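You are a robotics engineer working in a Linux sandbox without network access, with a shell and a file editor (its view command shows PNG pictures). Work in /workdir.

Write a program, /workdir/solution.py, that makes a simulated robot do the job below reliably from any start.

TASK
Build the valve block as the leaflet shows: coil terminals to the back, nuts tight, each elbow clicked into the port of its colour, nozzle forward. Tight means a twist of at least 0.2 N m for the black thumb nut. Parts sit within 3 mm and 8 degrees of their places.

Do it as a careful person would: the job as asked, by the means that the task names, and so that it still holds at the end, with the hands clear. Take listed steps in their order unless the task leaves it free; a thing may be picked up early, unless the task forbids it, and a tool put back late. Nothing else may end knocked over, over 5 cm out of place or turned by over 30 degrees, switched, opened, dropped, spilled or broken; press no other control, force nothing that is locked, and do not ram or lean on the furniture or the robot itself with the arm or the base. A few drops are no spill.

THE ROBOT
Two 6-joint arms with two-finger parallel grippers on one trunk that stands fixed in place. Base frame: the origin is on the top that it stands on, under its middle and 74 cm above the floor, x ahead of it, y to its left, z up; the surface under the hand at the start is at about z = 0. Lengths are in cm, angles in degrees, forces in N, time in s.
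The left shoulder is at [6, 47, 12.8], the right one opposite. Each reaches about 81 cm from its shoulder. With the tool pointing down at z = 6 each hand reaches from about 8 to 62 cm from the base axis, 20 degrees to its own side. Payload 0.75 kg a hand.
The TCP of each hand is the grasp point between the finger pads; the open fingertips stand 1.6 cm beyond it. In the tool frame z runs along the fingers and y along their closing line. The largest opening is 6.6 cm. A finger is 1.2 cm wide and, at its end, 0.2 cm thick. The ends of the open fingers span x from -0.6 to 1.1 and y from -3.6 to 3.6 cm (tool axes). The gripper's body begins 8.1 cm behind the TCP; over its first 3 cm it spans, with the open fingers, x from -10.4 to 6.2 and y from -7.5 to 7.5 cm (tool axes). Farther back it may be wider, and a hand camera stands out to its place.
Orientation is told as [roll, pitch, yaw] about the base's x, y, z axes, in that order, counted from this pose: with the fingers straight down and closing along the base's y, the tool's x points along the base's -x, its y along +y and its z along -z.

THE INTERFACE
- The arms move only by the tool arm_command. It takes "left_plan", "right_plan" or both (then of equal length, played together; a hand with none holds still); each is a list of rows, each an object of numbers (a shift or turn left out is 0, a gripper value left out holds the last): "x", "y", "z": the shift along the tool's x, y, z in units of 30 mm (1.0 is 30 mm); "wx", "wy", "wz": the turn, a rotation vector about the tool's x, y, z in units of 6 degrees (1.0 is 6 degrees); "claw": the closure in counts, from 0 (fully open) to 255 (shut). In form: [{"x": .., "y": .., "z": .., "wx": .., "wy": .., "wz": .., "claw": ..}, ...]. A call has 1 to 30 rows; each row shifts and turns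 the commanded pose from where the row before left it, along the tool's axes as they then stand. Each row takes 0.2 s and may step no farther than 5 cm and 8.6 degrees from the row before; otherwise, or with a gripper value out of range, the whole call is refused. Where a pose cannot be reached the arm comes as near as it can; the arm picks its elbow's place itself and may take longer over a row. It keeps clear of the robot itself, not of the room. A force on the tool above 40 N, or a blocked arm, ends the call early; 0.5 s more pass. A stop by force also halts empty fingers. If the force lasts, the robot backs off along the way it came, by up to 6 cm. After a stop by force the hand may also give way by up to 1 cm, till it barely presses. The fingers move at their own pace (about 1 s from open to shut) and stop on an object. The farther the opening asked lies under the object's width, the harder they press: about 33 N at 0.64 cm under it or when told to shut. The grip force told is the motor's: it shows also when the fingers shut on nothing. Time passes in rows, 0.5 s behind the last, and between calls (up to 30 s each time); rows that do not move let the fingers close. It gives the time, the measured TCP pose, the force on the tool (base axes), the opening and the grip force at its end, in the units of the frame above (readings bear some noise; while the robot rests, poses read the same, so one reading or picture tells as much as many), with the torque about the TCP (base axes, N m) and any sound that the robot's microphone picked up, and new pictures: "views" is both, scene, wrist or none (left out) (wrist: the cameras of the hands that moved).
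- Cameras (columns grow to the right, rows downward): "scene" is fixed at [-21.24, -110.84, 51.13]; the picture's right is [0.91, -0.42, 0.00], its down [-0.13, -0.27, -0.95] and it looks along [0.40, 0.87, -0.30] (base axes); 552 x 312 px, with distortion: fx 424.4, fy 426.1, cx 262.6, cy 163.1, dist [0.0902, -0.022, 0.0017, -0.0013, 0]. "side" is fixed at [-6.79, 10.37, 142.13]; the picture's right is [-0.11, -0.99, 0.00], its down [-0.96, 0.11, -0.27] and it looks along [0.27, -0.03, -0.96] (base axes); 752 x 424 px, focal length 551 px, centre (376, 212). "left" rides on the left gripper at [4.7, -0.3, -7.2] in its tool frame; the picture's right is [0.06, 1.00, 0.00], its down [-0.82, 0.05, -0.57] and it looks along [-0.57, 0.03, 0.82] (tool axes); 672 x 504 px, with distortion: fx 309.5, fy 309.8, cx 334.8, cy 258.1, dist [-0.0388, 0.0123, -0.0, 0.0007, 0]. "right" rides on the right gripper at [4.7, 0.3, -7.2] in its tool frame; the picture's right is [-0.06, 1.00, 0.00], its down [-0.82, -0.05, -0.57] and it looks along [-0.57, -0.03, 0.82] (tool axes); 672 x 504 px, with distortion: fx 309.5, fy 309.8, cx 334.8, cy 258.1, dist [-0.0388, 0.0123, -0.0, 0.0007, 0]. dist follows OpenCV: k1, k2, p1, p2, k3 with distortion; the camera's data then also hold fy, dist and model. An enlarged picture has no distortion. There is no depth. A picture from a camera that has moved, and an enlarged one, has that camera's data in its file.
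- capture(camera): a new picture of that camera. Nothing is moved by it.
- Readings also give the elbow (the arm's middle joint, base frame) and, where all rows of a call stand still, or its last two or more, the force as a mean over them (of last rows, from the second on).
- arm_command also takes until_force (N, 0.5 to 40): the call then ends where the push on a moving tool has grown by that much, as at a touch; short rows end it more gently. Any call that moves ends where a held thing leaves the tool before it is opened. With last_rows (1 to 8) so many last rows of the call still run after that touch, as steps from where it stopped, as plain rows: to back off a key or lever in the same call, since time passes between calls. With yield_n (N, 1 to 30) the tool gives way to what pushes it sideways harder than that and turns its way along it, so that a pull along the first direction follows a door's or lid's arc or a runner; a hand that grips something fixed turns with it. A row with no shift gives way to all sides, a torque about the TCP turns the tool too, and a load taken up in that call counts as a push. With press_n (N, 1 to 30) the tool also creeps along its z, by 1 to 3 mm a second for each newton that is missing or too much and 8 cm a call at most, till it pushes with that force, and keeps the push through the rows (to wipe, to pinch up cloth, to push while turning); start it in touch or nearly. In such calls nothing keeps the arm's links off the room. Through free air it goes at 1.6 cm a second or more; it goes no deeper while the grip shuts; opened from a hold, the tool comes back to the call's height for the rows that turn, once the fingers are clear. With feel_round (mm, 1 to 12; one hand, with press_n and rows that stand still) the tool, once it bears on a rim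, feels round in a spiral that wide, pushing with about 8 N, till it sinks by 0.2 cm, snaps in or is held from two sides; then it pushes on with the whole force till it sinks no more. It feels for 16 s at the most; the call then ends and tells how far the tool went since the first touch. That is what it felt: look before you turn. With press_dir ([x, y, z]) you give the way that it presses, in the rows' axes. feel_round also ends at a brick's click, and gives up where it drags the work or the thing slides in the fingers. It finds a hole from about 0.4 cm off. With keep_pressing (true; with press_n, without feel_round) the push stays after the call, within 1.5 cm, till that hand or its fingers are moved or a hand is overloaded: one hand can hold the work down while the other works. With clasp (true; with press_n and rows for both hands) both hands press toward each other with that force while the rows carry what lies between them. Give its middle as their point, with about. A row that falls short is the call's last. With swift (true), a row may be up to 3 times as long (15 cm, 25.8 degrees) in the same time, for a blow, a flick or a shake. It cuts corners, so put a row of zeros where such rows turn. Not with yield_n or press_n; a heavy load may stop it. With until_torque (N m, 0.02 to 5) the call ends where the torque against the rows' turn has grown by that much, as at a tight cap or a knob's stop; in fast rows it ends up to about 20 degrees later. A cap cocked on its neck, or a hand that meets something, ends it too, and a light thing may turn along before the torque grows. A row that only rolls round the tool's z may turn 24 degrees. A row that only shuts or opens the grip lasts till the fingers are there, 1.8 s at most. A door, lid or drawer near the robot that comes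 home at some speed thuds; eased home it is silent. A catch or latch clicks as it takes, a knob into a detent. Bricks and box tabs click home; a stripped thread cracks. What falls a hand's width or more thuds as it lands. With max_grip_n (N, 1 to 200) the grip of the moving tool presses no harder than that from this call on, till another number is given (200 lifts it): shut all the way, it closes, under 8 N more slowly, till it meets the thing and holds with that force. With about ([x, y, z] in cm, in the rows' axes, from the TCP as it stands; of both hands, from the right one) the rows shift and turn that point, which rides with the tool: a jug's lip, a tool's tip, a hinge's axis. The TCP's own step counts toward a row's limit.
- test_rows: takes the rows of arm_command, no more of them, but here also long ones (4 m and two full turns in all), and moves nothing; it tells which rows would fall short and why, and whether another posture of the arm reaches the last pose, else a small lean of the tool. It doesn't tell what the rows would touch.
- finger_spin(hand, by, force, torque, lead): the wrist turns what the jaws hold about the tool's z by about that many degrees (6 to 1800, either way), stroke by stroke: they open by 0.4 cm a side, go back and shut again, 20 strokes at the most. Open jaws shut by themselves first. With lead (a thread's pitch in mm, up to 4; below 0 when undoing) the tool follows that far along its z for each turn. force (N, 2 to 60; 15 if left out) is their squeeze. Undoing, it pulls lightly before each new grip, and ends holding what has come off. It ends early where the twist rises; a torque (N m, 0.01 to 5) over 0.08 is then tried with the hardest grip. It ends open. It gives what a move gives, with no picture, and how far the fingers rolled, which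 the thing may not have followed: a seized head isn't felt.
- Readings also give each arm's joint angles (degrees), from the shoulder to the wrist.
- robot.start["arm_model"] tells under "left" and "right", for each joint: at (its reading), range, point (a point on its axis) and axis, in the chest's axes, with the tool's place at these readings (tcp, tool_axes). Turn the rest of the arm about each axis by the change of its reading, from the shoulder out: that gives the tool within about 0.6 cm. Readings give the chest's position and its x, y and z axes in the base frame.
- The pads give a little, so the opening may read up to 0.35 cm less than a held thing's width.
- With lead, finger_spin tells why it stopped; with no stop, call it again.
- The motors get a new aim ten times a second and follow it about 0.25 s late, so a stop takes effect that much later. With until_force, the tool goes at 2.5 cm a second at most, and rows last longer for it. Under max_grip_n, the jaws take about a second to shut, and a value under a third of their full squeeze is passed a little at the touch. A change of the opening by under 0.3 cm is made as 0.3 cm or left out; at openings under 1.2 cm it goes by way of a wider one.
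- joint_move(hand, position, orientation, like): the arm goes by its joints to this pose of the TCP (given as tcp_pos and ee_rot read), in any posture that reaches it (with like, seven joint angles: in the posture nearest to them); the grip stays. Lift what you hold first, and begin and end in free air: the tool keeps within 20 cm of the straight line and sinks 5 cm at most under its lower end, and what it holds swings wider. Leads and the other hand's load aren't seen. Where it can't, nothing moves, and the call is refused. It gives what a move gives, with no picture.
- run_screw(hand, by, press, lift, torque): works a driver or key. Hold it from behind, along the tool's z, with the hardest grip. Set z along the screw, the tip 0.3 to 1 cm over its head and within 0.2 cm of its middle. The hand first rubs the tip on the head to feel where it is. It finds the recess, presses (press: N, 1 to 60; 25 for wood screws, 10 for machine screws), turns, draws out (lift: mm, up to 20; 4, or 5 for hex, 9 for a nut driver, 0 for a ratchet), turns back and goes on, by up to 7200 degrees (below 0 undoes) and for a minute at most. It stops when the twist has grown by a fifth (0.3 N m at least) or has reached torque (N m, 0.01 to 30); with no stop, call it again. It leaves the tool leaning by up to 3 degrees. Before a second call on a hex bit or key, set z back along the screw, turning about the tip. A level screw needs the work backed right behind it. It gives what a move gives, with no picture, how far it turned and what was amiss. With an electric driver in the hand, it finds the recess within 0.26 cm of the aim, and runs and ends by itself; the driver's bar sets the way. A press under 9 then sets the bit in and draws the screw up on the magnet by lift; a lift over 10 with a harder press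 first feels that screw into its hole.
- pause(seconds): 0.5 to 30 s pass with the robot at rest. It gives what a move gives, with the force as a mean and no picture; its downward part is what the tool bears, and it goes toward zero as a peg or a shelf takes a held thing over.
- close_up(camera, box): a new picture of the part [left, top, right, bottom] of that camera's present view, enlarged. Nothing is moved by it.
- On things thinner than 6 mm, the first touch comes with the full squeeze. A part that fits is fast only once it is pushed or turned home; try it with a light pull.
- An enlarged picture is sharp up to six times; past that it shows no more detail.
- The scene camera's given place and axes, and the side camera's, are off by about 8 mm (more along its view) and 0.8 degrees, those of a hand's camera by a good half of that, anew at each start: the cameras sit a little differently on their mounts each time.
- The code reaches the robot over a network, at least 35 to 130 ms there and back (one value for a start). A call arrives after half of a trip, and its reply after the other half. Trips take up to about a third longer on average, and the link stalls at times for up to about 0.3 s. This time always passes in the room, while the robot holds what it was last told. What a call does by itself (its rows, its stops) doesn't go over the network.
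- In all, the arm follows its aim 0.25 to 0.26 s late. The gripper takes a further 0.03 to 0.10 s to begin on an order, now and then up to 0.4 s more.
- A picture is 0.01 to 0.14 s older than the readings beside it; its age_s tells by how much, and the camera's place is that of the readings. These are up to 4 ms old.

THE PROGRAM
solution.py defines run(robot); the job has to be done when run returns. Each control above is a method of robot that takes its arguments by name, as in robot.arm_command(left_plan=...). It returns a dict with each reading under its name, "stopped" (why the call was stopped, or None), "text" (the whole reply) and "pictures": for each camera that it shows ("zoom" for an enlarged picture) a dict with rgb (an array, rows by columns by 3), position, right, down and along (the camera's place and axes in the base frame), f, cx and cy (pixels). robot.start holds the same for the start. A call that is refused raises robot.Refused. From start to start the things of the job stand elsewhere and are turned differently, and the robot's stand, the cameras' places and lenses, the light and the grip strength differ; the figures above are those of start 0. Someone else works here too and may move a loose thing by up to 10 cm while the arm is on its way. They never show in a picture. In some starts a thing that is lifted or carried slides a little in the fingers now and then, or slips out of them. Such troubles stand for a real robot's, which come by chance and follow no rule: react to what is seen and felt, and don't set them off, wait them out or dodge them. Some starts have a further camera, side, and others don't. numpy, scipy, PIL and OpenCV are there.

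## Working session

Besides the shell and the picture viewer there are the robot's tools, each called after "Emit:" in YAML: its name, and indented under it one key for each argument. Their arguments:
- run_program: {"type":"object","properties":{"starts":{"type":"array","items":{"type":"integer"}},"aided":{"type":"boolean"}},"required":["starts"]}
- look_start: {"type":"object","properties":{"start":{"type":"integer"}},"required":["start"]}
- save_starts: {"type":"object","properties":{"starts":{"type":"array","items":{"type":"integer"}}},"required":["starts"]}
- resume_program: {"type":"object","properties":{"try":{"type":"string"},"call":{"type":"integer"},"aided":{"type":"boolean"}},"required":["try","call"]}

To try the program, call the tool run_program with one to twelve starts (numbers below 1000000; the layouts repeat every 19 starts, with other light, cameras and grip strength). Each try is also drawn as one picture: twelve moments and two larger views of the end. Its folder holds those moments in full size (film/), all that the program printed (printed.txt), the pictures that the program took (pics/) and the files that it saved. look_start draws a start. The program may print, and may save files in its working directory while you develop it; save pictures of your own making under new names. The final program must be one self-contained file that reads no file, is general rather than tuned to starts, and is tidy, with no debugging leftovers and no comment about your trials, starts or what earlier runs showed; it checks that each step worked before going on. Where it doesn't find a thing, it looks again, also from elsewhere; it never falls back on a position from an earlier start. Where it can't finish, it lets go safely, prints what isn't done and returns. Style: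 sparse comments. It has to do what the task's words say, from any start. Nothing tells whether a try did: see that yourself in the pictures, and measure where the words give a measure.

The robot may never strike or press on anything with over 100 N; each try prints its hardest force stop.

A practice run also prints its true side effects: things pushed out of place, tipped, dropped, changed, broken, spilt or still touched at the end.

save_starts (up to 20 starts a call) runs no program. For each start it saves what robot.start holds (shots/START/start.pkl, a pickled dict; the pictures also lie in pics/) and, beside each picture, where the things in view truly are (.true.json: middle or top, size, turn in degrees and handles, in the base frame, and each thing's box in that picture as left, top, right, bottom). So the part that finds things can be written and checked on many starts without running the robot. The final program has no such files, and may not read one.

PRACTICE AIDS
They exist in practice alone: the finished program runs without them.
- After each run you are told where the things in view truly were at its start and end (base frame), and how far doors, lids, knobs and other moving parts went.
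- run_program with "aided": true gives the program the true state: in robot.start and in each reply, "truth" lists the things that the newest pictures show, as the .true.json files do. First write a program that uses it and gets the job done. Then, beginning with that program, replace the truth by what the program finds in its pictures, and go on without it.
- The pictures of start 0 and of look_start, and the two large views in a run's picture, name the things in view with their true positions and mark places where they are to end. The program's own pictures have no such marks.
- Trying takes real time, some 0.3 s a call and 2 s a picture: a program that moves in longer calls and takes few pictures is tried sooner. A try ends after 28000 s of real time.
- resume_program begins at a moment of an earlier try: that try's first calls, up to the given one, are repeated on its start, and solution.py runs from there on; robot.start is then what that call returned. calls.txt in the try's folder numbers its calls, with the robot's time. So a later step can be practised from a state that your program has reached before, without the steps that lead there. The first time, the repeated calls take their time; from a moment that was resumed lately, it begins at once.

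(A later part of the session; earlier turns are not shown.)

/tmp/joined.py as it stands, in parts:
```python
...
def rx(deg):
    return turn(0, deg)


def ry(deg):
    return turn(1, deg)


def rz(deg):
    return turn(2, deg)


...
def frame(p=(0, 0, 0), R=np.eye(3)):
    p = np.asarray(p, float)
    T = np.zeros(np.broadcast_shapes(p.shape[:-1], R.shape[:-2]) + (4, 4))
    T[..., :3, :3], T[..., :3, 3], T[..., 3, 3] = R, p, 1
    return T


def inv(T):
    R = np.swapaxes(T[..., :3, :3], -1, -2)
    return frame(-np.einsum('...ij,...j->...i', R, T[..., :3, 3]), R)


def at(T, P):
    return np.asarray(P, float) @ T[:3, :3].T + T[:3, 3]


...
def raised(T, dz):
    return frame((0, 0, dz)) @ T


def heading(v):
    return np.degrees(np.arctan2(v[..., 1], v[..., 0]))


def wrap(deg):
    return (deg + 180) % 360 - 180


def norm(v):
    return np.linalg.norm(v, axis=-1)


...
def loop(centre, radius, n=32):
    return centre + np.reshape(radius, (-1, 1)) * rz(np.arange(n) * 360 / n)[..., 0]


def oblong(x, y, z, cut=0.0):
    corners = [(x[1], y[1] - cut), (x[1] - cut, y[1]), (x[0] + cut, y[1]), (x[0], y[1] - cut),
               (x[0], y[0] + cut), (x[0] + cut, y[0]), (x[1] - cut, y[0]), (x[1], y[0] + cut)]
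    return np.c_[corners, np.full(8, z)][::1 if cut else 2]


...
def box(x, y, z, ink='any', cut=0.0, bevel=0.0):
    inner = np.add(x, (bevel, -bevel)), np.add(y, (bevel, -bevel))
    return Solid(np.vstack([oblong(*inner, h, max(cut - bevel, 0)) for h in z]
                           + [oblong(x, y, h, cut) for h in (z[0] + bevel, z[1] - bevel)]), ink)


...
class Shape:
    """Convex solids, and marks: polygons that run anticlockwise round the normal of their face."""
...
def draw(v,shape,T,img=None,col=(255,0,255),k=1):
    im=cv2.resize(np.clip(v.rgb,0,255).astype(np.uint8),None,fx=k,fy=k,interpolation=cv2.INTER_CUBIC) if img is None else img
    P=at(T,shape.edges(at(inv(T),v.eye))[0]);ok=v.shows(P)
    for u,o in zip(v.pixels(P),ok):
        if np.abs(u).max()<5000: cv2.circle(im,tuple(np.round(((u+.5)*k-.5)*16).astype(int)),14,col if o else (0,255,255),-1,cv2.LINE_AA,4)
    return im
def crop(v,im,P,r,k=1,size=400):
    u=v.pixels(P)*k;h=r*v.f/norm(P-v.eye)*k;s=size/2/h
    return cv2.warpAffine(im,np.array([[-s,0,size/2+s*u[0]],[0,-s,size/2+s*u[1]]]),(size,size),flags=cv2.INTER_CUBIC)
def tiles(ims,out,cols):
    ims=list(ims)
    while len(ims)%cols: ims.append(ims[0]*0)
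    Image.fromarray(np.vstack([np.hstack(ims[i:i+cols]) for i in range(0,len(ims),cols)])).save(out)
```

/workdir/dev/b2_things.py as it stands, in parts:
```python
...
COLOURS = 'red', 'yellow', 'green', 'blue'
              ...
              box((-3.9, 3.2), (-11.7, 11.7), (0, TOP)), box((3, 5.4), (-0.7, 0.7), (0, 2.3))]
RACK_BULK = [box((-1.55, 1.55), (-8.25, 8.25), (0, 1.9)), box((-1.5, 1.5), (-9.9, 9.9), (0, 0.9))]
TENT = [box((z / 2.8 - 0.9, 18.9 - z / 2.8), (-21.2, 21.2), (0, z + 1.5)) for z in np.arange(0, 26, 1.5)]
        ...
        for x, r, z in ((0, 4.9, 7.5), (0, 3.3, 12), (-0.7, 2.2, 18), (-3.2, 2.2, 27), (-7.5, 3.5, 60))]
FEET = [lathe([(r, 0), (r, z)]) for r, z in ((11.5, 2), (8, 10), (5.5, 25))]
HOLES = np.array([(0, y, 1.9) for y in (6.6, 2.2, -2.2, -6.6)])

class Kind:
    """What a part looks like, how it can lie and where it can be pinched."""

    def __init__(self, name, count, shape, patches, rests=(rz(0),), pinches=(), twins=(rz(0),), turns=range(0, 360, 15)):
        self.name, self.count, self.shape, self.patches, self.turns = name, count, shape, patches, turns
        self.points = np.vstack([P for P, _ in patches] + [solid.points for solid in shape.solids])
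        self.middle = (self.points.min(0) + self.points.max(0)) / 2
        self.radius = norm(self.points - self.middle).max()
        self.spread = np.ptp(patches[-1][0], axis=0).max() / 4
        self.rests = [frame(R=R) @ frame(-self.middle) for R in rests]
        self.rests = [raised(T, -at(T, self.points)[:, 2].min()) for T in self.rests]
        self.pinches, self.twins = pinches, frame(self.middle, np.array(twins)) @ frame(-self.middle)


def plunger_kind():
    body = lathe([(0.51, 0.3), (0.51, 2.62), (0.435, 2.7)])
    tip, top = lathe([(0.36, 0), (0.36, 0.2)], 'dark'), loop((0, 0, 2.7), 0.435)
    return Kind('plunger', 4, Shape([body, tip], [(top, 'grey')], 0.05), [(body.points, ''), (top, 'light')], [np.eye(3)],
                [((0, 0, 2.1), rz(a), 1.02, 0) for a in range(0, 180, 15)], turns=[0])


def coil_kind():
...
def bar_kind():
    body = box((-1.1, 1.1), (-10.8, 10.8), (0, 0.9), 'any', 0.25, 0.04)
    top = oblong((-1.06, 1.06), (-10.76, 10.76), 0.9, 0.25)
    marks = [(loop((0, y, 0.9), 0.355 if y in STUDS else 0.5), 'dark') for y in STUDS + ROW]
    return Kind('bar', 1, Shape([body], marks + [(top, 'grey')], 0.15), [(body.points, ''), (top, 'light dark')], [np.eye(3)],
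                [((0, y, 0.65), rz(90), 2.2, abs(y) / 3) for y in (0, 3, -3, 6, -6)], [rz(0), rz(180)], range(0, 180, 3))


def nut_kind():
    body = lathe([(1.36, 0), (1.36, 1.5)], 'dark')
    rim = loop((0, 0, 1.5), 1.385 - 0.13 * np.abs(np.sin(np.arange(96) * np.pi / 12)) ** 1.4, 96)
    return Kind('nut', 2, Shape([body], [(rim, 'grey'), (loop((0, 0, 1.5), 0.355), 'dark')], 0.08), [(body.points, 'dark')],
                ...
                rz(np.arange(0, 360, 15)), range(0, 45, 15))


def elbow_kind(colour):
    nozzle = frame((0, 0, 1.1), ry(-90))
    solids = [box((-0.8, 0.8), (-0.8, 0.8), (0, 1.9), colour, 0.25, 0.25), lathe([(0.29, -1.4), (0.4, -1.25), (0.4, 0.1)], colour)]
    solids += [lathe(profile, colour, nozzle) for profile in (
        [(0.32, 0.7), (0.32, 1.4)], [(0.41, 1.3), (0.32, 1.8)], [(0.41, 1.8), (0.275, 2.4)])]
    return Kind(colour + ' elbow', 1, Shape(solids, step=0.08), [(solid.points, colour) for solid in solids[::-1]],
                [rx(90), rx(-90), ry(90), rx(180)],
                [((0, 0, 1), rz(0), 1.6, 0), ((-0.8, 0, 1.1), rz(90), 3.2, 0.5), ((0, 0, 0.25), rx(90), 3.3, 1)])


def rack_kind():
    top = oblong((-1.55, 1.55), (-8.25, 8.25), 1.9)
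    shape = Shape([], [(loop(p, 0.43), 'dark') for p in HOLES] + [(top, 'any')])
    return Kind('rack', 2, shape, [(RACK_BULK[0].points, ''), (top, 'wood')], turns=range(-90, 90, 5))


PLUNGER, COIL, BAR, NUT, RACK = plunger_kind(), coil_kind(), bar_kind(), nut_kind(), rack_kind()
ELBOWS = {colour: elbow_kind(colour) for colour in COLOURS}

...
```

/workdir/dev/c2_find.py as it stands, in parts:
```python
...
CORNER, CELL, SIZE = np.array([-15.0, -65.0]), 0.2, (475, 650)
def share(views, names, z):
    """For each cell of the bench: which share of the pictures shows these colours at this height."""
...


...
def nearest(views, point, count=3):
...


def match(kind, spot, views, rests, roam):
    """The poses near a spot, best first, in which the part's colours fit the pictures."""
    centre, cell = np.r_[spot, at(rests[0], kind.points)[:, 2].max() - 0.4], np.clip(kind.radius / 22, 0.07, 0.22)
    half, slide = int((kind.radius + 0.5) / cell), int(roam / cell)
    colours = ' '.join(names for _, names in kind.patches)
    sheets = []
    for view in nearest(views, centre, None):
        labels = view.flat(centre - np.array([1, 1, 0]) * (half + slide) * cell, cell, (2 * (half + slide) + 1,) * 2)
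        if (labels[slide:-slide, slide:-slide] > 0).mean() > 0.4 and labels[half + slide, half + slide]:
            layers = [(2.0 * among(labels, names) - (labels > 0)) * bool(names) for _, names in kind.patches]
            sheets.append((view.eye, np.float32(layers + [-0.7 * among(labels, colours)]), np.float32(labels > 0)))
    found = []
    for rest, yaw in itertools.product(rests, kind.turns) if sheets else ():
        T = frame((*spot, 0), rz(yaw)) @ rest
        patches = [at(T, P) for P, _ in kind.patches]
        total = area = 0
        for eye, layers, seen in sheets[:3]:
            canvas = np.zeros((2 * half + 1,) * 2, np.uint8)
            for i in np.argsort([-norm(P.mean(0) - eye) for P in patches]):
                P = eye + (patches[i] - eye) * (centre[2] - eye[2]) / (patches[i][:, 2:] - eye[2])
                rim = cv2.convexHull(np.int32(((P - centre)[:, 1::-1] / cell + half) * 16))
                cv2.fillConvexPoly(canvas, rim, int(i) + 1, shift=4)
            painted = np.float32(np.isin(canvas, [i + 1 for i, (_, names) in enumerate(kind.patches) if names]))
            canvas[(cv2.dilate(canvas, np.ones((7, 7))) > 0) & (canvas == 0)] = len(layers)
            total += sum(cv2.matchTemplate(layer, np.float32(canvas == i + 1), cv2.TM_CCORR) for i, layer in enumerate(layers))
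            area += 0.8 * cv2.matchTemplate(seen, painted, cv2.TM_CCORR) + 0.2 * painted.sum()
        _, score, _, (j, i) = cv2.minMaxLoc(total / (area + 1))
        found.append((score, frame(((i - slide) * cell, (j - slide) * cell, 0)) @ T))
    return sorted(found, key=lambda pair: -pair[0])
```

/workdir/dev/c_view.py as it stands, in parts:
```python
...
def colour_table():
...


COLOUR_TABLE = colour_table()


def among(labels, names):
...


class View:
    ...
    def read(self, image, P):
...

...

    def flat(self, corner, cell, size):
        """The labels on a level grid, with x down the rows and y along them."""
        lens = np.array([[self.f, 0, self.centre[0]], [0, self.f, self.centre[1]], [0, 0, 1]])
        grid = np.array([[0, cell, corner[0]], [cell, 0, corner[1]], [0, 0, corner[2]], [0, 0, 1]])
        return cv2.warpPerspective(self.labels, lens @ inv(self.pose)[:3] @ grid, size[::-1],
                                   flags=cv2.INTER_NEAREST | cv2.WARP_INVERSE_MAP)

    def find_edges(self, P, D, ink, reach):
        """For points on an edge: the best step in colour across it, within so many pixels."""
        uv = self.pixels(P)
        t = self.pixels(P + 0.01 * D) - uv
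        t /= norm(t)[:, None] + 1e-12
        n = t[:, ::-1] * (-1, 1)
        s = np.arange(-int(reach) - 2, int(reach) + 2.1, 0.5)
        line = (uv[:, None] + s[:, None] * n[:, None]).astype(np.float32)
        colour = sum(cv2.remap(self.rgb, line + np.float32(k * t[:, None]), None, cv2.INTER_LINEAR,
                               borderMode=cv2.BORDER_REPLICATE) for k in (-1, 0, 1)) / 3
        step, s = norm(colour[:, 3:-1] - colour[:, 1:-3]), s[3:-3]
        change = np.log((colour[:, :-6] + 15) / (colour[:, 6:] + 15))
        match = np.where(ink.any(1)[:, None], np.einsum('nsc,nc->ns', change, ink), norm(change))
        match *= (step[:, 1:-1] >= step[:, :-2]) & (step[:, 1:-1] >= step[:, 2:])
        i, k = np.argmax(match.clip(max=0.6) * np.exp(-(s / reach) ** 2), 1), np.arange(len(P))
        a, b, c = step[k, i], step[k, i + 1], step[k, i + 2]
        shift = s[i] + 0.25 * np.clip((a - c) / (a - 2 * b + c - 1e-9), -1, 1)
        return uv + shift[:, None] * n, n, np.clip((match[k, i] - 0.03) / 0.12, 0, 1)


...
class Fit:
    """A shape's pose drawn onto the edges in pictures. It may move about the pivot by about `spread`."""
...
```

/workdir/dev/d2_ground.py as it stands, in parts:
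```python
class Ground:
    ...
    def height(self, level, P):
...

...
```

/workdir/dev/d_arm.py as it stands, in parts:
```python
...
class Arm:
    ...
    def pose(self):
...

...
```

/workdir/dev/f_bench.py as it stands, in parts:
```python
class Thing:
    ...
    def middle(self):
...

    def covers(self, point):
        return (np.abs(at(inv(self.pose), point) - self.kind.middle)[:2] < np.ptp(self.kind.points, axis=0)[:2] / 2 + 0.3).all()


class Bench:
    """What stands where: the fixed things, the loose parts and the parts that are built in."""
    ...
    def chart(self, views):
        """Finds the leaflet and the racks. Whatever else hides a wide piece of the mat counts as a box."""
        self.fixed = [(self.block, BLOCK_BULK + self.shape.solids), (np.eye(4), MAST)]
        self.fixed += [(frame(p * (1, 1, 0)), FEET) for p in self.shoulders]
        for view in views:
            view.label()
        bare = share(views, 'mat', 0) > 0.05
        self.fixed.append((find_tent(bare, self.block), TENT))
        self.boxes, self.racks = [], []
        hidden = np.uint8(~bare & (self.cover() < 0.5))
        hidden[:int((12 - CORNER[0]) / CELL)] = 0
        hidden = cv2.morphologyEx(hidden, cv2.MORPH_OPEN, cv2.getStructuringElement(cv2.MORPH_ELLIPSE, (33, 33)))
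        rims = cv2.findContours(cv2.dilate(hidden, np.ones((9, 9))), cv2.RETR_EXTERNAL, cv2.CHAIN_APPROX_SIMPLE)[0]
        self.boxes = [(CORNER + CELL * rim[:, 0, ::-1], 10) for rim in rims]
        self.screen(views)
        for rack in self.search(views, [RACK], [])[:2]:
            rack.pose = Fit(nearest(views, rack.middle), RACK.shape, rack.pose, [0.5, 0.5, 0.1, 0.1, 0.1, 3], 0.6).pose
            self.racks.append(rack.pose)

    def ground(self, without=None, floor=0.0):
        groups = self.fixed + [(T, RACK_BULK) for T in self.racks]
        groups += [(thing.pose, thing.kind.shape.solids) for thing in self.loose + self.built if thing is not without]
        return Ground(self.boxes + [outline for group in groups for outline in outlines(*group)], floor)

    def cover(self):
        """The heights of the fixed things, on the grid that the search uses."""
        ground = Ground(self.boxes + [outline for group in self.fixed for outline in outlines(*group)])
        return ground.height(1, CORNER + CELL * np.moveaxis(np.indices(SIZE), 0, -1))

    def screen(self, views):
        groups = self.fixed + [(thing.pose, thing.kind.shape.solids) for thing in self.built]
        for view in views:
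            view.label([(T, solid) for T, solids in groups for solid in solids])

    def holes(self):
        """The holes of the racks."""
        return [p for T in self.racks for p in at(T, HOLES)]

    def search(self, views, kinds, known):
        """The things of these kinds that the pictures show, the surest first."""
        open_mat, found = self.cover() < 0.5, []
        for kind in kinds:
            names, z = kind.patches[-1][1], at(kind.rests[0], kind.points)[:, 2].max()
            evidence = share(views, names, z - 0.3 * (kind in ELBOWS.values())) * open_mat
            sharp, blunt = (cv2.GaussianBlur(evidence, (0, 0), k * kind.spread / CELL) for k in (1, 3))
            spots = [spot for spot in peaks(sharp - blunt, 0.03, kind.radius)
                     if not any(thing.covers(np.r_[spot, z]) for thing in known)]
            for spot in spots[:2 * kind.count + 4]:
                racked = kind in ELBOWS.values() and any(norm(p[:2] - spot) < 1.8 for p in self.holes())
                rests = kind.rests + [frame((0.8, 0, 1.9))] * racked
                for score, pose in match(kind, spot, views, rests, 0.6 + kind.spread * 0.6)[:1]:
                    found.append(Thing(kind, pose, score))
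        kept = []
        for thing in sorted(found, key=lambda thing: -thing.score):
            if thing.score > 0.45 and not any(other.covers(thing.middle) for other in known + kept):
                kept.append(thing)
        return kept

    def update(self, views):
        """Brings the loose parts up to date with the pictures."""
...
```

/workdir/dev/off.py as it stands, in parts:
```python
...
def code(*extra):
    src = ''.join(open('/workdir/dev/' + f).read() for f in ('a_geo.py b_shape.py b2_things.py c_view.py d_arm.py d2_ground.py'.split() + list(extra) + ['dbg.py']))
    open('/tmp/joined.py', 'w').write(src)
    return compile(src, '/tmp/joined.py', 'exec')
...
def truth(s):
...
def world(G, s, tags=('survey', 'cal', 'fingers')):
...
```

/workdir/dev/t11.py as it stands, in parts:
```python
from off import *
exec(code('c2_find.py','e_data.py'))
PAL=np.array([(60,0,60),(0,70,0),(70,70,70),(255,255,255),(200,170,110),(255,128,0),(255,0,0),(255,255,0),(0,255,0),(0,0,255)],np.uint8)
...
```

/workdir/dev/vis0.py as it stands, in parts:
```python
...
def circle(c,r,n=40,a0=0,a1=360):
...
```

```bash
cd /workdir/dev; python3 - <<'E'
s=open('c2_find.py').read()
s=s[:s.index("def match(")]+'''def match(kind, spot, views, rests, roam):
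    """The poses near a spot, best first, in which the part's colours fit the pictures."""
    centre, cell = np.r_[spot, at(rests[0], kind.points)[:, 2].max() - 0.4], np.clip(kind.radius / 18, 0.08, 0.22)
    half, slide = int((kind.radius + 0.7) / cell), int(roam / cell)
    paints = sorted({names for _, names in kind.patches})
    sheets = []
    for view in nearest(views, centre, None):
        labels = view.flat(centre - np.array([1, 1, 0]) * (half + slide) * cell, cell, (2 * (half + slide) + 1,) * 2)
        if labels[half + slide, half + slide] and len(sheets) < 3:
            layers = [among(labels, names) for names in paints + [kind.patches[-1][1]]]
            sheets.append((view.eye, np.float32(layers + [labels > 0])))
    found = []
    for rest, yaw in itertools.product(rests, kind.turns) if sheets else ():
        T = frame((*spot, 0), rz(yaw)) @ rest
        patches = [at(T, P) for P, _ in kind.patches]
        total = weight = 0
        for eye, layers in sheets:
            canvas = np.zeros((2 * half + 1,) * 2, np.uint8)
            for i in np.argsort([-norm(P.mean(0) - eye) for P in patches]):
                P = eye + (patches[i] - eye) * (centre[2] - eye[2]) / (patches[i][:, 2:] - eye[2])
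                rim = cv2.convexHull(np.int32(((P - centre)[:, 1::-1] / cell + half) * 16))
                cv2.fillConvexPoly(canvas, rim, paints.index(kind.patches[i][1]) + 1, shift=4)
            outside = cv2.distanceTransform(np.uint8(canvas == 0), cv2.DIST_L2, 3) * cell
            masks = [(canvas == i + 1) * bool(names) for i, names in enumerate(paints)]
            masks += [(outside > 0.15) & (outside < 0.8), np.any(masks, 0)]
            *hits, stray, seen = (cv2.matchTemplate(layer, np.float32(mask), cv2.TM_CCORR) for layer, mask in zip(layers, masks))
            part = seen / (masks[-1].sum() + 1)
            overlap = part * (sum(hits) + 0.2 * (masks[-1].sum() - seen)) / (masks[-1].sum() + 2 * stray + 1)
            total += overlap + 2 * cv2.dilate(overlap, np.ones((5, 5)))
            weight += 3 * part
        _, score, _, (j, i) = cv2.minMaxLoc(total / (weight + 0.03))
        found.append((score, frame(((i - slide) * cell, (j - slide) * cell, 0)) @ T))
    return sorted(found, key=lambda pair: -pair[0])
'''
s=s.replace("overlap = part * (sum(hits) + 0.2 * (masks[-1].sum() - seen)) / (masks[-1].sum() + 2 * stray + 1)","overlap = part * sum(hits) / (0.6 * seen + 0.4 * masks[-1].sum() + 2 * stray + 1)")
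open('c2_find.py','w').write(s)
s=open('b2_things.py').read()
s=s.replace("for r, z in ((11.5, 2), (8, 10), (5.5, 25))]","for r, z in ((11.5, 2), (8, 10), (5.5, 25))] + [box((-21, -5), (-7, 7), (0, 7))]")
open('b2_things.py','w').write(s)
s=open('f_bench.py').read()
a=s.index("        self.boxes, self.racks = [], []");b=s.index("    def ground(")
s=s[:a]+'''        self.boxes, self.racks = [], []
        free = self.ground().height(1, CORNER + CELL * np.moveaxis(np.indices(SIZE), 0, -1)) < 0.5
        disc = cv2.getStructuringElement(cv2.MORPH_ELLIPSE, (33, 33))
        hidden = cv2.dilate(cv2.morphologyEx(np.uint8(~bare & free), cv2.MORPH_OPEN, disc), np.ones((9, 9)))
        self.mat = free & (hidden == 0)
        hidden[:int((12 - CORNER[0]) / CELL)] = 0
        rims = cv2.findContours(hidden, cv2.RETR_EXTERNAL, cv2.CHAIN_APPROX_SIMPLE)[0]
        self.boxes = [(CORNER + CELL * rim[:, 0, ::-1], 10) for rim in rims]
        self.screen(views)
        fits = [Fit(nearest(views, rack.middle), RACK.shape, rack.pose, [0.5, 0.5, 0.2, 0.1, 0.1, 3], 0.6)
                for rack in self.search(views, [RACK], [])[:2]]
        self.racks = [fit.pose for fit in sorted(fits, key=lambda fit: -fit.score)]
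        self.dbg = [round(f.score, 2) for f in fits]

'''+s[b:]
a=s.index("    def cover(");b=s.index("    def screen(")
s=s[:a]+s[b:]
s=s.replace("open_mat, found = self.cover() < 0.5, []","found = []").replace("* open_mat","* self.mat")
s=s.replace('''        """The holes of the racks."""
        return [p for T in self.racks for p in at(T, HOLES)]''','''        """The holes of the rack that suits the elbows."""
        return [p for T in self.racks[:1] for p in at(T, HOLES)]''')
s=s.replace("0.03, kind.radius)","0.05, kind.radius)")
open('f_bench.py','w').write(s)
E
cat > t12.py <<'E'
from off import *
exec(code('c2_find.py','f_bench.py','e_data.py'))
out={}
for s in map(int,sys.argv[1:]):
    job=world(globals(),s,('survey','cal'));t0=time.time()
    b=Bench(job.block,COLOURS,[a.chain.shoulder for a in job.arms]);b.chart(job.views);t1=time.time();b.update(job.views)
    T=[t for t in truth(s) if any(k in t['name'] for k in('nut','coil','plunger','bar','elbow'))]
    line='%d %.0fs racks %s %s'%(s,time.time()-t1,[round(at(inv(b.block),R[:3,3])[1]) for R in b.racks],np.array(b.dbg));sc={};bad=[]
    for th in b.loose:
        m=[t for t in T if th.kind.name.split()[0] in t['name'] and th.kind.name.split()[-1] in t['name'] and norm(th.middle[:2]-t['centre'][:2])<1.3]
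        if not m: bad.append('FALSE %s %s %.2f'%(th.kind.name,th.middle[:2].round(),th.score));continue
        T.remove(m[0]);sc.setdefault(th.kind.name.split()[-1][0],[]).append(th.score)
        if th.kind is COIL and abs(wrap(heading(th.pose[:,0])-m[0]['yaw']-90))>15: bad.append('coil yaw %s'%th.middle[:2].round())
        if 'elbow' in th.kind.name and abs(th.pose[2,1])<.9: bad.append('rest %s %s'%(th.pose[2,:3].round(),m[0]['tilt']))
    print(line,*['%s%.2f'%(k,min(v)) for k,v in sorted(sc.items())],bad[:4],len(bad),[(t['name'].split()[-1],t['centre'][:2]) for t in T],flush=True)
    out[s]=dict(loose=[(t.kind.name,t.pose) for t in b.loose],racks=b.racks,boxes=b.boxes,tent=b.fixed[-1][0])
if len(out)==19: pickle.dump(out,open('found.pkl','wb'))
E
python3 t12.py 0 1 4 12 16 18
```

```text
0 12s racks [-27, 28] [0.92 0.75] b0.76 c0.73 e0.80 n0.61 p0.80 ['FALSE bar [77. 32.] 0.61', 'FALSE blue elbow [58. 64.] 0.73', 'FALSE blue elbow [55. 49.] 0.51', 'FALSE blue elbow [71. 47.] 0.48'] 6 [('elbow', [57.6, -23.6])]
1 9s racks [-27, 28] [0.93 0.7 ] b0.82 c0.68 e0.84 n0.71 p0.87 ['FALSE coil [65. 46.] 0.47'] 1 [('nut', [31.2, -26.2])]
4 12s racks [-27, 27] [0.86 0.69] b0.73 c0.60 e0.85 n0.69 p0.86 ['FALSE bar [ 24. -65.] 0.54', 'FALSE coil [ 52. -64.] 0.54', 'FALSE nut [27. 25.] 0.48'] 3 [('coil', [24.6, 41.2]), ('coil', [26.6, 23.6]), ('plunger', [11.6, 32.5])]
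12 15s racks [-27, 28] [0.81 0.77] b0.84 c0.73 e0.79 n0.68 p0.81 ['FALSE bar [ 60. -49.] 0.51', 'FALSE nut [ 57. -53.] 0.48', 'FALSE plunger [20. 22.] 0.97', 'FALSE plunger [-5.  4.] 0.90'] 5 [('elbow', [53.2, -18.0])]
16 13s racks [-28, 27] [0.71 0.78] b0.74 c0.72 e0.58 n0.64 p0.80 ['FALSE bar [ 47. -68.] 1.86', 'FALSE bar [ 23. -68.] 1.08', 'rest [0. 0. 1.] 0', 'rest [0. 0. 1.] 0'] 6 [('plunger', [39.9, 36.0])]
18 10s racks [-27, 27] [0.78 0.65] b0.65 c0.72 e0.70 n0.72 p0.92 ['rest [ 0.  0. -1.] 90', 'rest [ 0.  0. -1.] 90', 'FALSE nut [ 36. -49.] 0.50'] 3 []
```

```bash
cd /workdir/dev; cat > t13.py <<'E'
from off import *
exec(code('c2_find.py','f_bench.py','e_data.py'))
ims=[]
for s in map(int,sys.argv[1:]):
    job=world(globals(),s,('survey','cal'))
    b=Bench(job.block,COLOURS,[a.chain.shoulder for a in job.arms]);b.chart(job.views)
    im=np.dstack([share(job.views,'dark orange red',2.8)*255,b.mat*70+share(job.views,'light',2.7)*185,share(job.views,'yellow blue green',1.3)*255]).astype(np.uint8)
    for t in truth(s): cv2.circle(im,tuple(int(x) for x in ((np.array(t['centre'][:2])-CORNER)/CELL)[::-1]),12,(255,255,255),1)
    ims.append(im[::-1,::-1])
tiles(ims,'/tmp/a.png',2)
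E
python3 t13.py 0 4 1 16
```

```text
(no output)
```

View /tmp/a.png

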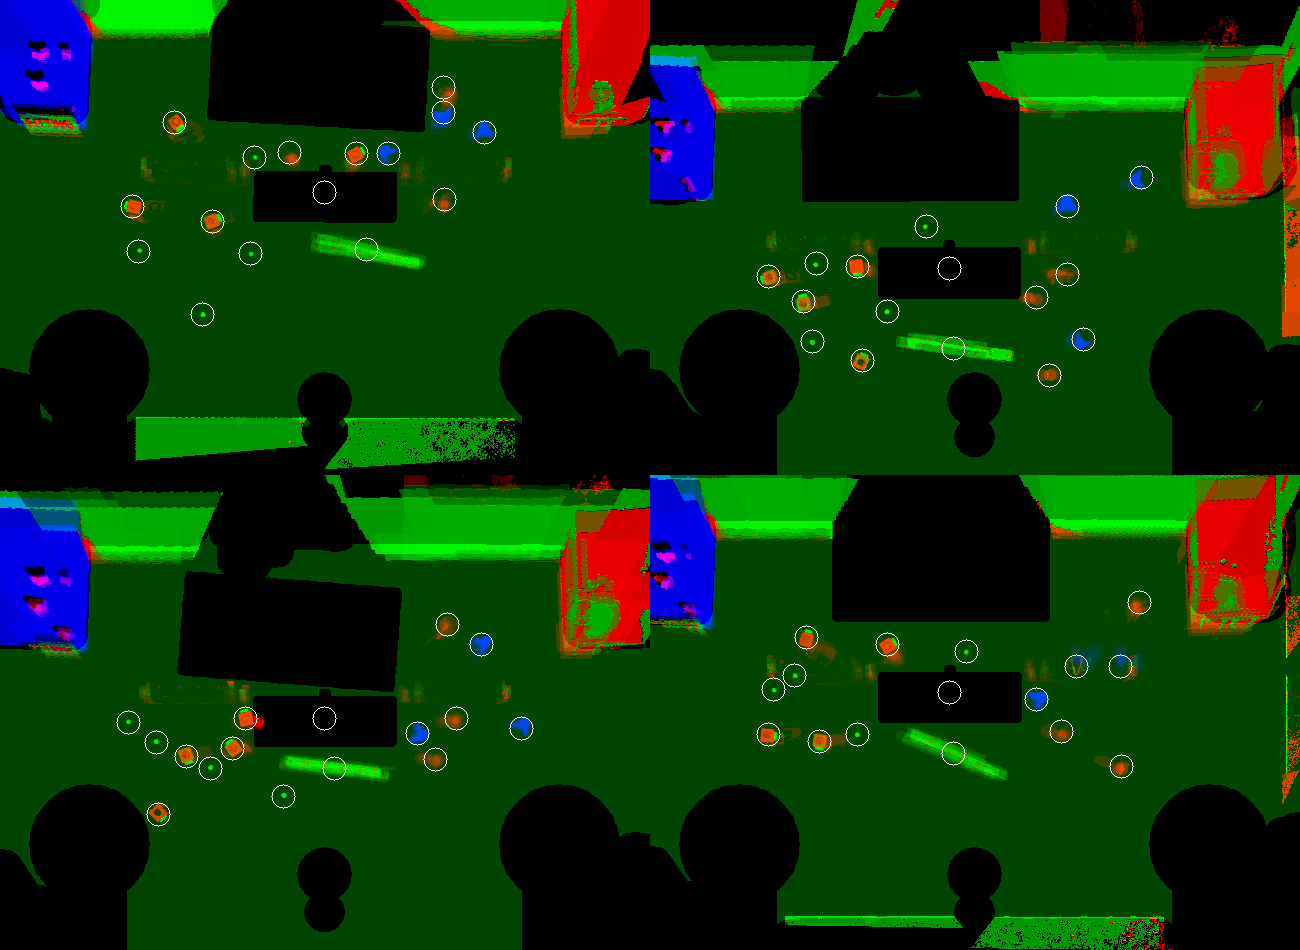

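```bash
cd /workdir/dev; python3 - <<'E'
s=open('c2_find.py').read()
s=s.replace("weight += 3 * part","weight += part + 2 * cv2.dilate(part, np.ones((5, 5)))")
s=s.replace("for rest, yaw in itertools.product(rests, kind.turns) if sheets else ():","for (rest, odd), yaw in itertools.product(rests, kind.turns) if sheets else ():").replace("at(rests[0], kind.points)[:, 2].max()","kind.height").replace("found.append((score, ","found.append((score - odd, ")
open('c2_find.py','w').write(s)
s=open('b2_things.py').read()
s=s.replace('''        self.rests = [frame(R=R) @ frame(-self.middle) for R in rests]
        self.rests = [raised(T, -at(T, self.points)[:, 2].min()) for T in self.rests]
''','''        self.rests = [(self.resting(R), odd) for R, odd in rests]
        self.height = at(self.rests[0][0], self.points)[:, 2].max()
''').replace("rests=(rz(0),)","rests=((rz(0), 0),)").replace("[np.eye(3)]","[(rz(0), 0)]").replace("[rx(90), rx(-90), ry(90), rx(180)]","[(rx(90), 0), (rx(-90), 0), (ry(90), 0.08), (rx(180), 0.12)]")
s=s.replace('''@ frame(-self.middle)


def plunger''','''@ frame(-self.middle)

    def resting(self, R):
        T = frame(R=R) @ frame(-self.middle)
        return raised(T, -at(T, self.points)[:, 2].min())


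def plunger''')
a=s.index("def rack_kind");b=s.index("ELBOWS =")
s=s[:a]+'''def rack_shape(pitch, bore, top):
    holes = [(loop((0, k * pitch, top), bore), 'dark') for k in (-1.5, -0.5, 0.5, 1.5)]
    return Shape([], holes + [(oblong((-1.52, 1.52), (-1.5 * pitch - 1.68, 1.5 * pitch + 1.68), top), 'any')])


PLUNGER, COIL, BAR, NUT = plunger_kind(), coil_kind(), bar_kind(), nut_kind()
ELBOW_RACK, PLUNGER_RACK = rack_shape(4.4, 0.43, 1.8), rack_shape(4.2, 0.56, 1.4)
RACK = Kind('rack', 2, ELBOW_RACK, [(RACK_BULK[0].points, ''), (ELBOW_RACK.marks[-1][0], 'wood')], turns=range(-90, 90, 5))
'''+s[b:]
s=s.replace("(0, y, 1.9) for y in (6.6","(0, y, 1.8) for y in (6.6").replace("(-8.25, 8.25), (0, 1.9))","(-8.25, 8.25), (0, 1.8))")
open('b2_things.py','w').write(s)
s=open('f_bench.py').read()
a=s.index("        fits = [Fit(nearest");b=s.index("    def ground(")
s=s[:a]+'''        for rack in self.search(views, [RACK], [])[:2]:
            fits = [Fit(nearest(views, rack.middle), shape, rack.pose, [0.5, 0.5, 0.1, 0.1, 0.1, 3], 0.6)
                    for shape in (ELBOW_RACK, PLUNGER_RACK)]
            self.racks.append(max(fits, key=lambda fit: fit.score).pose)
            if fits[0].score > fits[1].score:
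                self.rack = fits[0].pose
            self.dbg += [round(f.score, 2) for f in fits]

'''+s[b:]
s=s.replace("self.boxes, self.racks = [], []","self.boxes, self.racks, self.rack, self.dbg = [], [], None, []")
s=s.replace("return [p for T in self.racks[:1] for p in at(T, HOLES)]","return [] if self.rack is None else at(self.rack, HOLES)")
s=s.replace("self.mat = free & (hidden == 0)\n","self.mat, self.hidden = free & (hidden == 0), hidden.copy()\n")
s=s.replace('''for solid in solids])

    def holes''','''for solid in solids])
            for z in (0, 3, 6, 9):
                back = np.linalg.inv(view.homography((*CORNER, z), CELL))
                view.labels[cv2.warpPerspective(self.hidden, back, view.size, flags=EXACT, borderValue=int(z == 0)) > 0] = 0

    def holes''')
s=s.replace("names, z = kind.patches[-1][1], at(kind.rests[0], kind.points)[:, 2].max()","names, z = kind.patches[-1][1], kind.height").replace("[frame((0.8, 0, 1.9))] * racked","[(frame((0.8, 0, 1.9)), 0)] * racked")
open('f_bench.py','w').write(s)
s=open('c_view.py').read()
a=s.index("    def flat(");b=s.index("    def find_edges(")
s=s[:a]+'''    def homography(self, corner, cell):
        """From a level grid, with x down the rows and y along them, to the picture."""
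        lens = np.array([[self.f, 0, self.centre[0]], [0, self.f, self.centre[1]], [0, 0, 1]])
        return lens @ inv(self.pose)[:3] @ np.array([[0, cell, corner[0]], [cell, 0, corner[1]], [0, 0, corner[2]], [0, 0, 1]])

    def flat(self, corner, cell, size):
        return cv2.warpPerspective(self.labels, self.homography(corner, cell), size[::-1], flags=EXACT)

'''+s[b:]
s=s.replace("COLOUR_TABLE = colour_table()\n","COLOUR_TABLE = colour_table()\nEXACT = cv2.INTER_NEAREST | cv2.WARP_INVERSE_MAP\n")
open('c_view.py','w').write(s)
E
sed -i 's/\[round(at(inv(b.block),R\[:3,3\])\[1\]) for R in b.racks\]/round(at(inv(b.block),b.rack[:3,3])[1])/' t12.py;  python3 t12.py $(seq 0 18)
```

```text
0 12s racks -27 [0.93 0.74 0.79 0.91] b0.72 c0.73 e0.80 n0.61 p0.80 ['FALSE plunger [-4.  4.] 0.78'] 1 [('elbow', [57.6, -23.6])]
1 9s racks -27 [0.94 0.74 0.79 0.96] b0.80 c0.67 e0.84 n0.71 p0.87 [] 0 [('nut', [31.2, -26.2])]
2 10s racks 27 [0.94 0.72 0.6  0.55] b0.77 c0.74 e0.85 n0.69 p0.78 ['FALSE bar [29. 59.] 0.79', 'FALSE nut [22.  7.] 0.51'] 2 [('elbow', [29.2, -55.3]), ('coil', [21.9, 5.6]), ('plunger', [13.7, 12.9])]
3 10s racks -27 [0.82 0.73 0.8  0.97] b0.82 c0.76 e0.83 n0.67 p0.88 ['FALSE nut [ 57. -40.] 0.51', 'FALSE plunger [-4.  4.] 0.88', 'FALSE plunger [-4. -4.] 0.87'] 3 [('plunger', [53.3, 41.0])]
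4 8s racks -27 [0.91 0.71 0.76 0.92] b0.72 c0.60 e0.82 n0.68 p0.86 ['FALSE coil [ 42. -46.] 0.60', 'FALSE nut [27. 25.] 0.48'] 2 [('coil', [24.6, 41.2]), ('coil', [26.6, 23.6]), ('plunger', [11.6, 32.5])]
5 11s racks -28 [0.78 0.58 0.66 0.83] b0.79 c0.62 e0.72 n0.60 p0.81 ['FALSE plunger [ 39. -63.] 0.57', 'FALSE plunger [ 41. -44.] 0.50'] 2 []
6 8s racks -27 [0.88 0.7  0.76 0.96] b0.75 c0.66 e0.74 n0.61 p0.86 ['FALSE nut [ 42. -40.] 0.48', 'FALSE plunger [61. 40.] 0.66'] 2 [('plunger', [34.4, -0.7])]
7 8s racks -27 [0.82 0.63 0.79 0.97] b0.63 c0.65 e0.81 n0.76 p0.82 ['FALSE plunger [14. 10.] 0.62'] 1 [('nut', [32.7, -17.8]), ('coil', [12.6, 8.8])]
8 9s racks -27 [0.92 0.71 0.75 0.83] b0.71 c0.75 e0.85 n0.69 p0.82 [] 0 []
9 9s racks -28 [0.81 0.62 0.67 0.83] b0.72 c0.71 e0.72 n0.59 p0.72 ['FALSE plunger [13. 18.] 0.56'] 1 [('coil', [14.6, 17.4])]
10 9s racks -27 [0.89 0.68 0.73 0.91] b0.76 c0.64 e0.85 n0.65 p0.83 ['FALSE blue elbow [47. 50.] 0.54'] 1 [('elbow', [13.1, -15.9])]
11 8s racks -27 [0.87 0.66 0.77 0.95] b0.73 c0.69 e0.83 n0.65 p0.79 [] 0 []
12 11s racks -27 [0.92 0.72 0.79 0.92] b0.82 c0.73 e0.79 n0.67 p0.78 ['FALSE nut [ 57. -52.] 0.49', 'FALSE plunger [20. 22.] 0.97', 'FALSE plunger [-4.  4.] 0.84', 'FALSE plunger [-4. -4.] 0.83'] 5 [('elbow', [53.2, -18.0])]
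13 15s racks -27 [0.91 0.71 0.78 0.97] b0.69 c0.72 e0.83 n0.58 p0.82 ['FALSE bar [57. 61.] 0.47', 'FALSE yellow elbow [ 57. -39.] 0.70', 'FALSE blue elbow [56. 48.] 0.57', 'FALSE plunger [-4. -4.] 0.77'] 4 [('elbow', [58.5, -39.9])]
14 8s racks -27 [0.93 0.74 0.81 0.93] b0.80 c0.55 e0.78 n0.71 p0.78 [] 0 [('nut', [25.0, -23.4])]
15 9s racks -28 [0.92 0.73 0.74 0.9 ] b0.69 c0.74 e0.80 n0.67 p0.67 ['FALSE coil [ 42. -46.] 0.46'] 1 []
16 11s racks -28 [0.77 0.97 0.78 0.7 ] b0.68 c0.68 e0.56 n0.64 p0.80 ['rest [0. 0. 1.] 0', 'rest [0. 0. 1.] 0', 'FALSE plunger [ 51. -44.] 0.57', 'FALSE plunger [ -9. -38.] 0.50'] 4 [('plunger', [39.9, 36.0])]
17 11s racks -27 [0.69 0.84 0.82 0.67] b0.78 c0.65 e0.50 n0.67 p0.90 ['coil yaw [18. 20.]', 'rest [0. 0. 1.] 0'] 2 [('plunger', [9.1, 31.1]), ('plunger', [51.3, 38.0])]
18 9s racks -27 [0.82 0.65 0.72 0.82] b0.61 c0.69 e0.79 n0.72 p0.89 ['rest [-1.  0.  0.] 90'] 1 [('elbow', [26.2, -17.4])]
```

```bash
cd /workdir/dev; python3 - <<'E'
s=open('f_bench.py').read()
s=s.replace("return (np.abs(at(inv(self.pose), point) - self.kind.middle)[:2] < np.ptp(self.kind.points, axis=0)[:2] / 2 + 0.3).all()",
"rim = cv2.convexHull(np.float32(at(self.pose, self.kind.points)[:, :2]))\n        return cv2.pointPolygonTest(rim, (float(point[0]), float(point[1])), True) > -0.3")
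s=s.replace("thing.covers(np.r_[spot, z])","thing.covers(spot)")
open('f_bench.py','w').write(s)
E
cat > t14.py <<'E'
from off import *
exec(code('c2_find.py','f_bench.py','e_data.py'))
PAL=np.array([(60,0,60),(0,70,0),(90,90,90),(255,255,255),(200,170,110),(255,128,0),(255,0,0),(255,255,0),(0,255,0),(0,0,255)],np.uint8)
ims=[]
for s,kind,x,y in eval(sys.argv[1]):
    job=world(globals(),s,('survey','cal'))
    b=Bench(job.block,COLOURS,[a.chain.shoulder for a in job.arms]);b.chart(job.views)
    P=np.array([x,y,1.5]);V=[v for v in nearest(job.views,P,None) if v.read(v.labels,P)][:3]
    m=match(kind,P[:2],job.views,kind.rests,1);print(s,[(round(a,2),T[2,:3].round()) for a,T in m[:1]])
    for v in V+V[:3-len(V)]: ims+=[crop(v,draw(v,kind.shape,m[0][1],k=3),P,4,3,size=215),crop(v,PAL[v.labels],P,4,size=215)]
tiles(ims,'/tmp/a.png',6)
E
python3 t14.py "[(4,COIL,24.6,41.2),(4,COIL,26.6,23.6),(9,COIL,14.6,17.4),(17,ELBOWS['blue'],31.7,-20.3),(18,ELBOWS['red'],26.2,-17.4),(13,NUT,30.4,-22.8)]"
```

```text
4 [(0.75, array([0., 0., 1.]))]
4 [(0.82, array([0., 0., 1.]))]
9 [(0.77, array([0., 0., 1.]))]
17 [(0.4, array([ 0., -1.,  0.]))]
18 [(0.84, array([ 0., -1.,  0.]))]
13 [(0.65, array([0., 0., 1.]))]
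```

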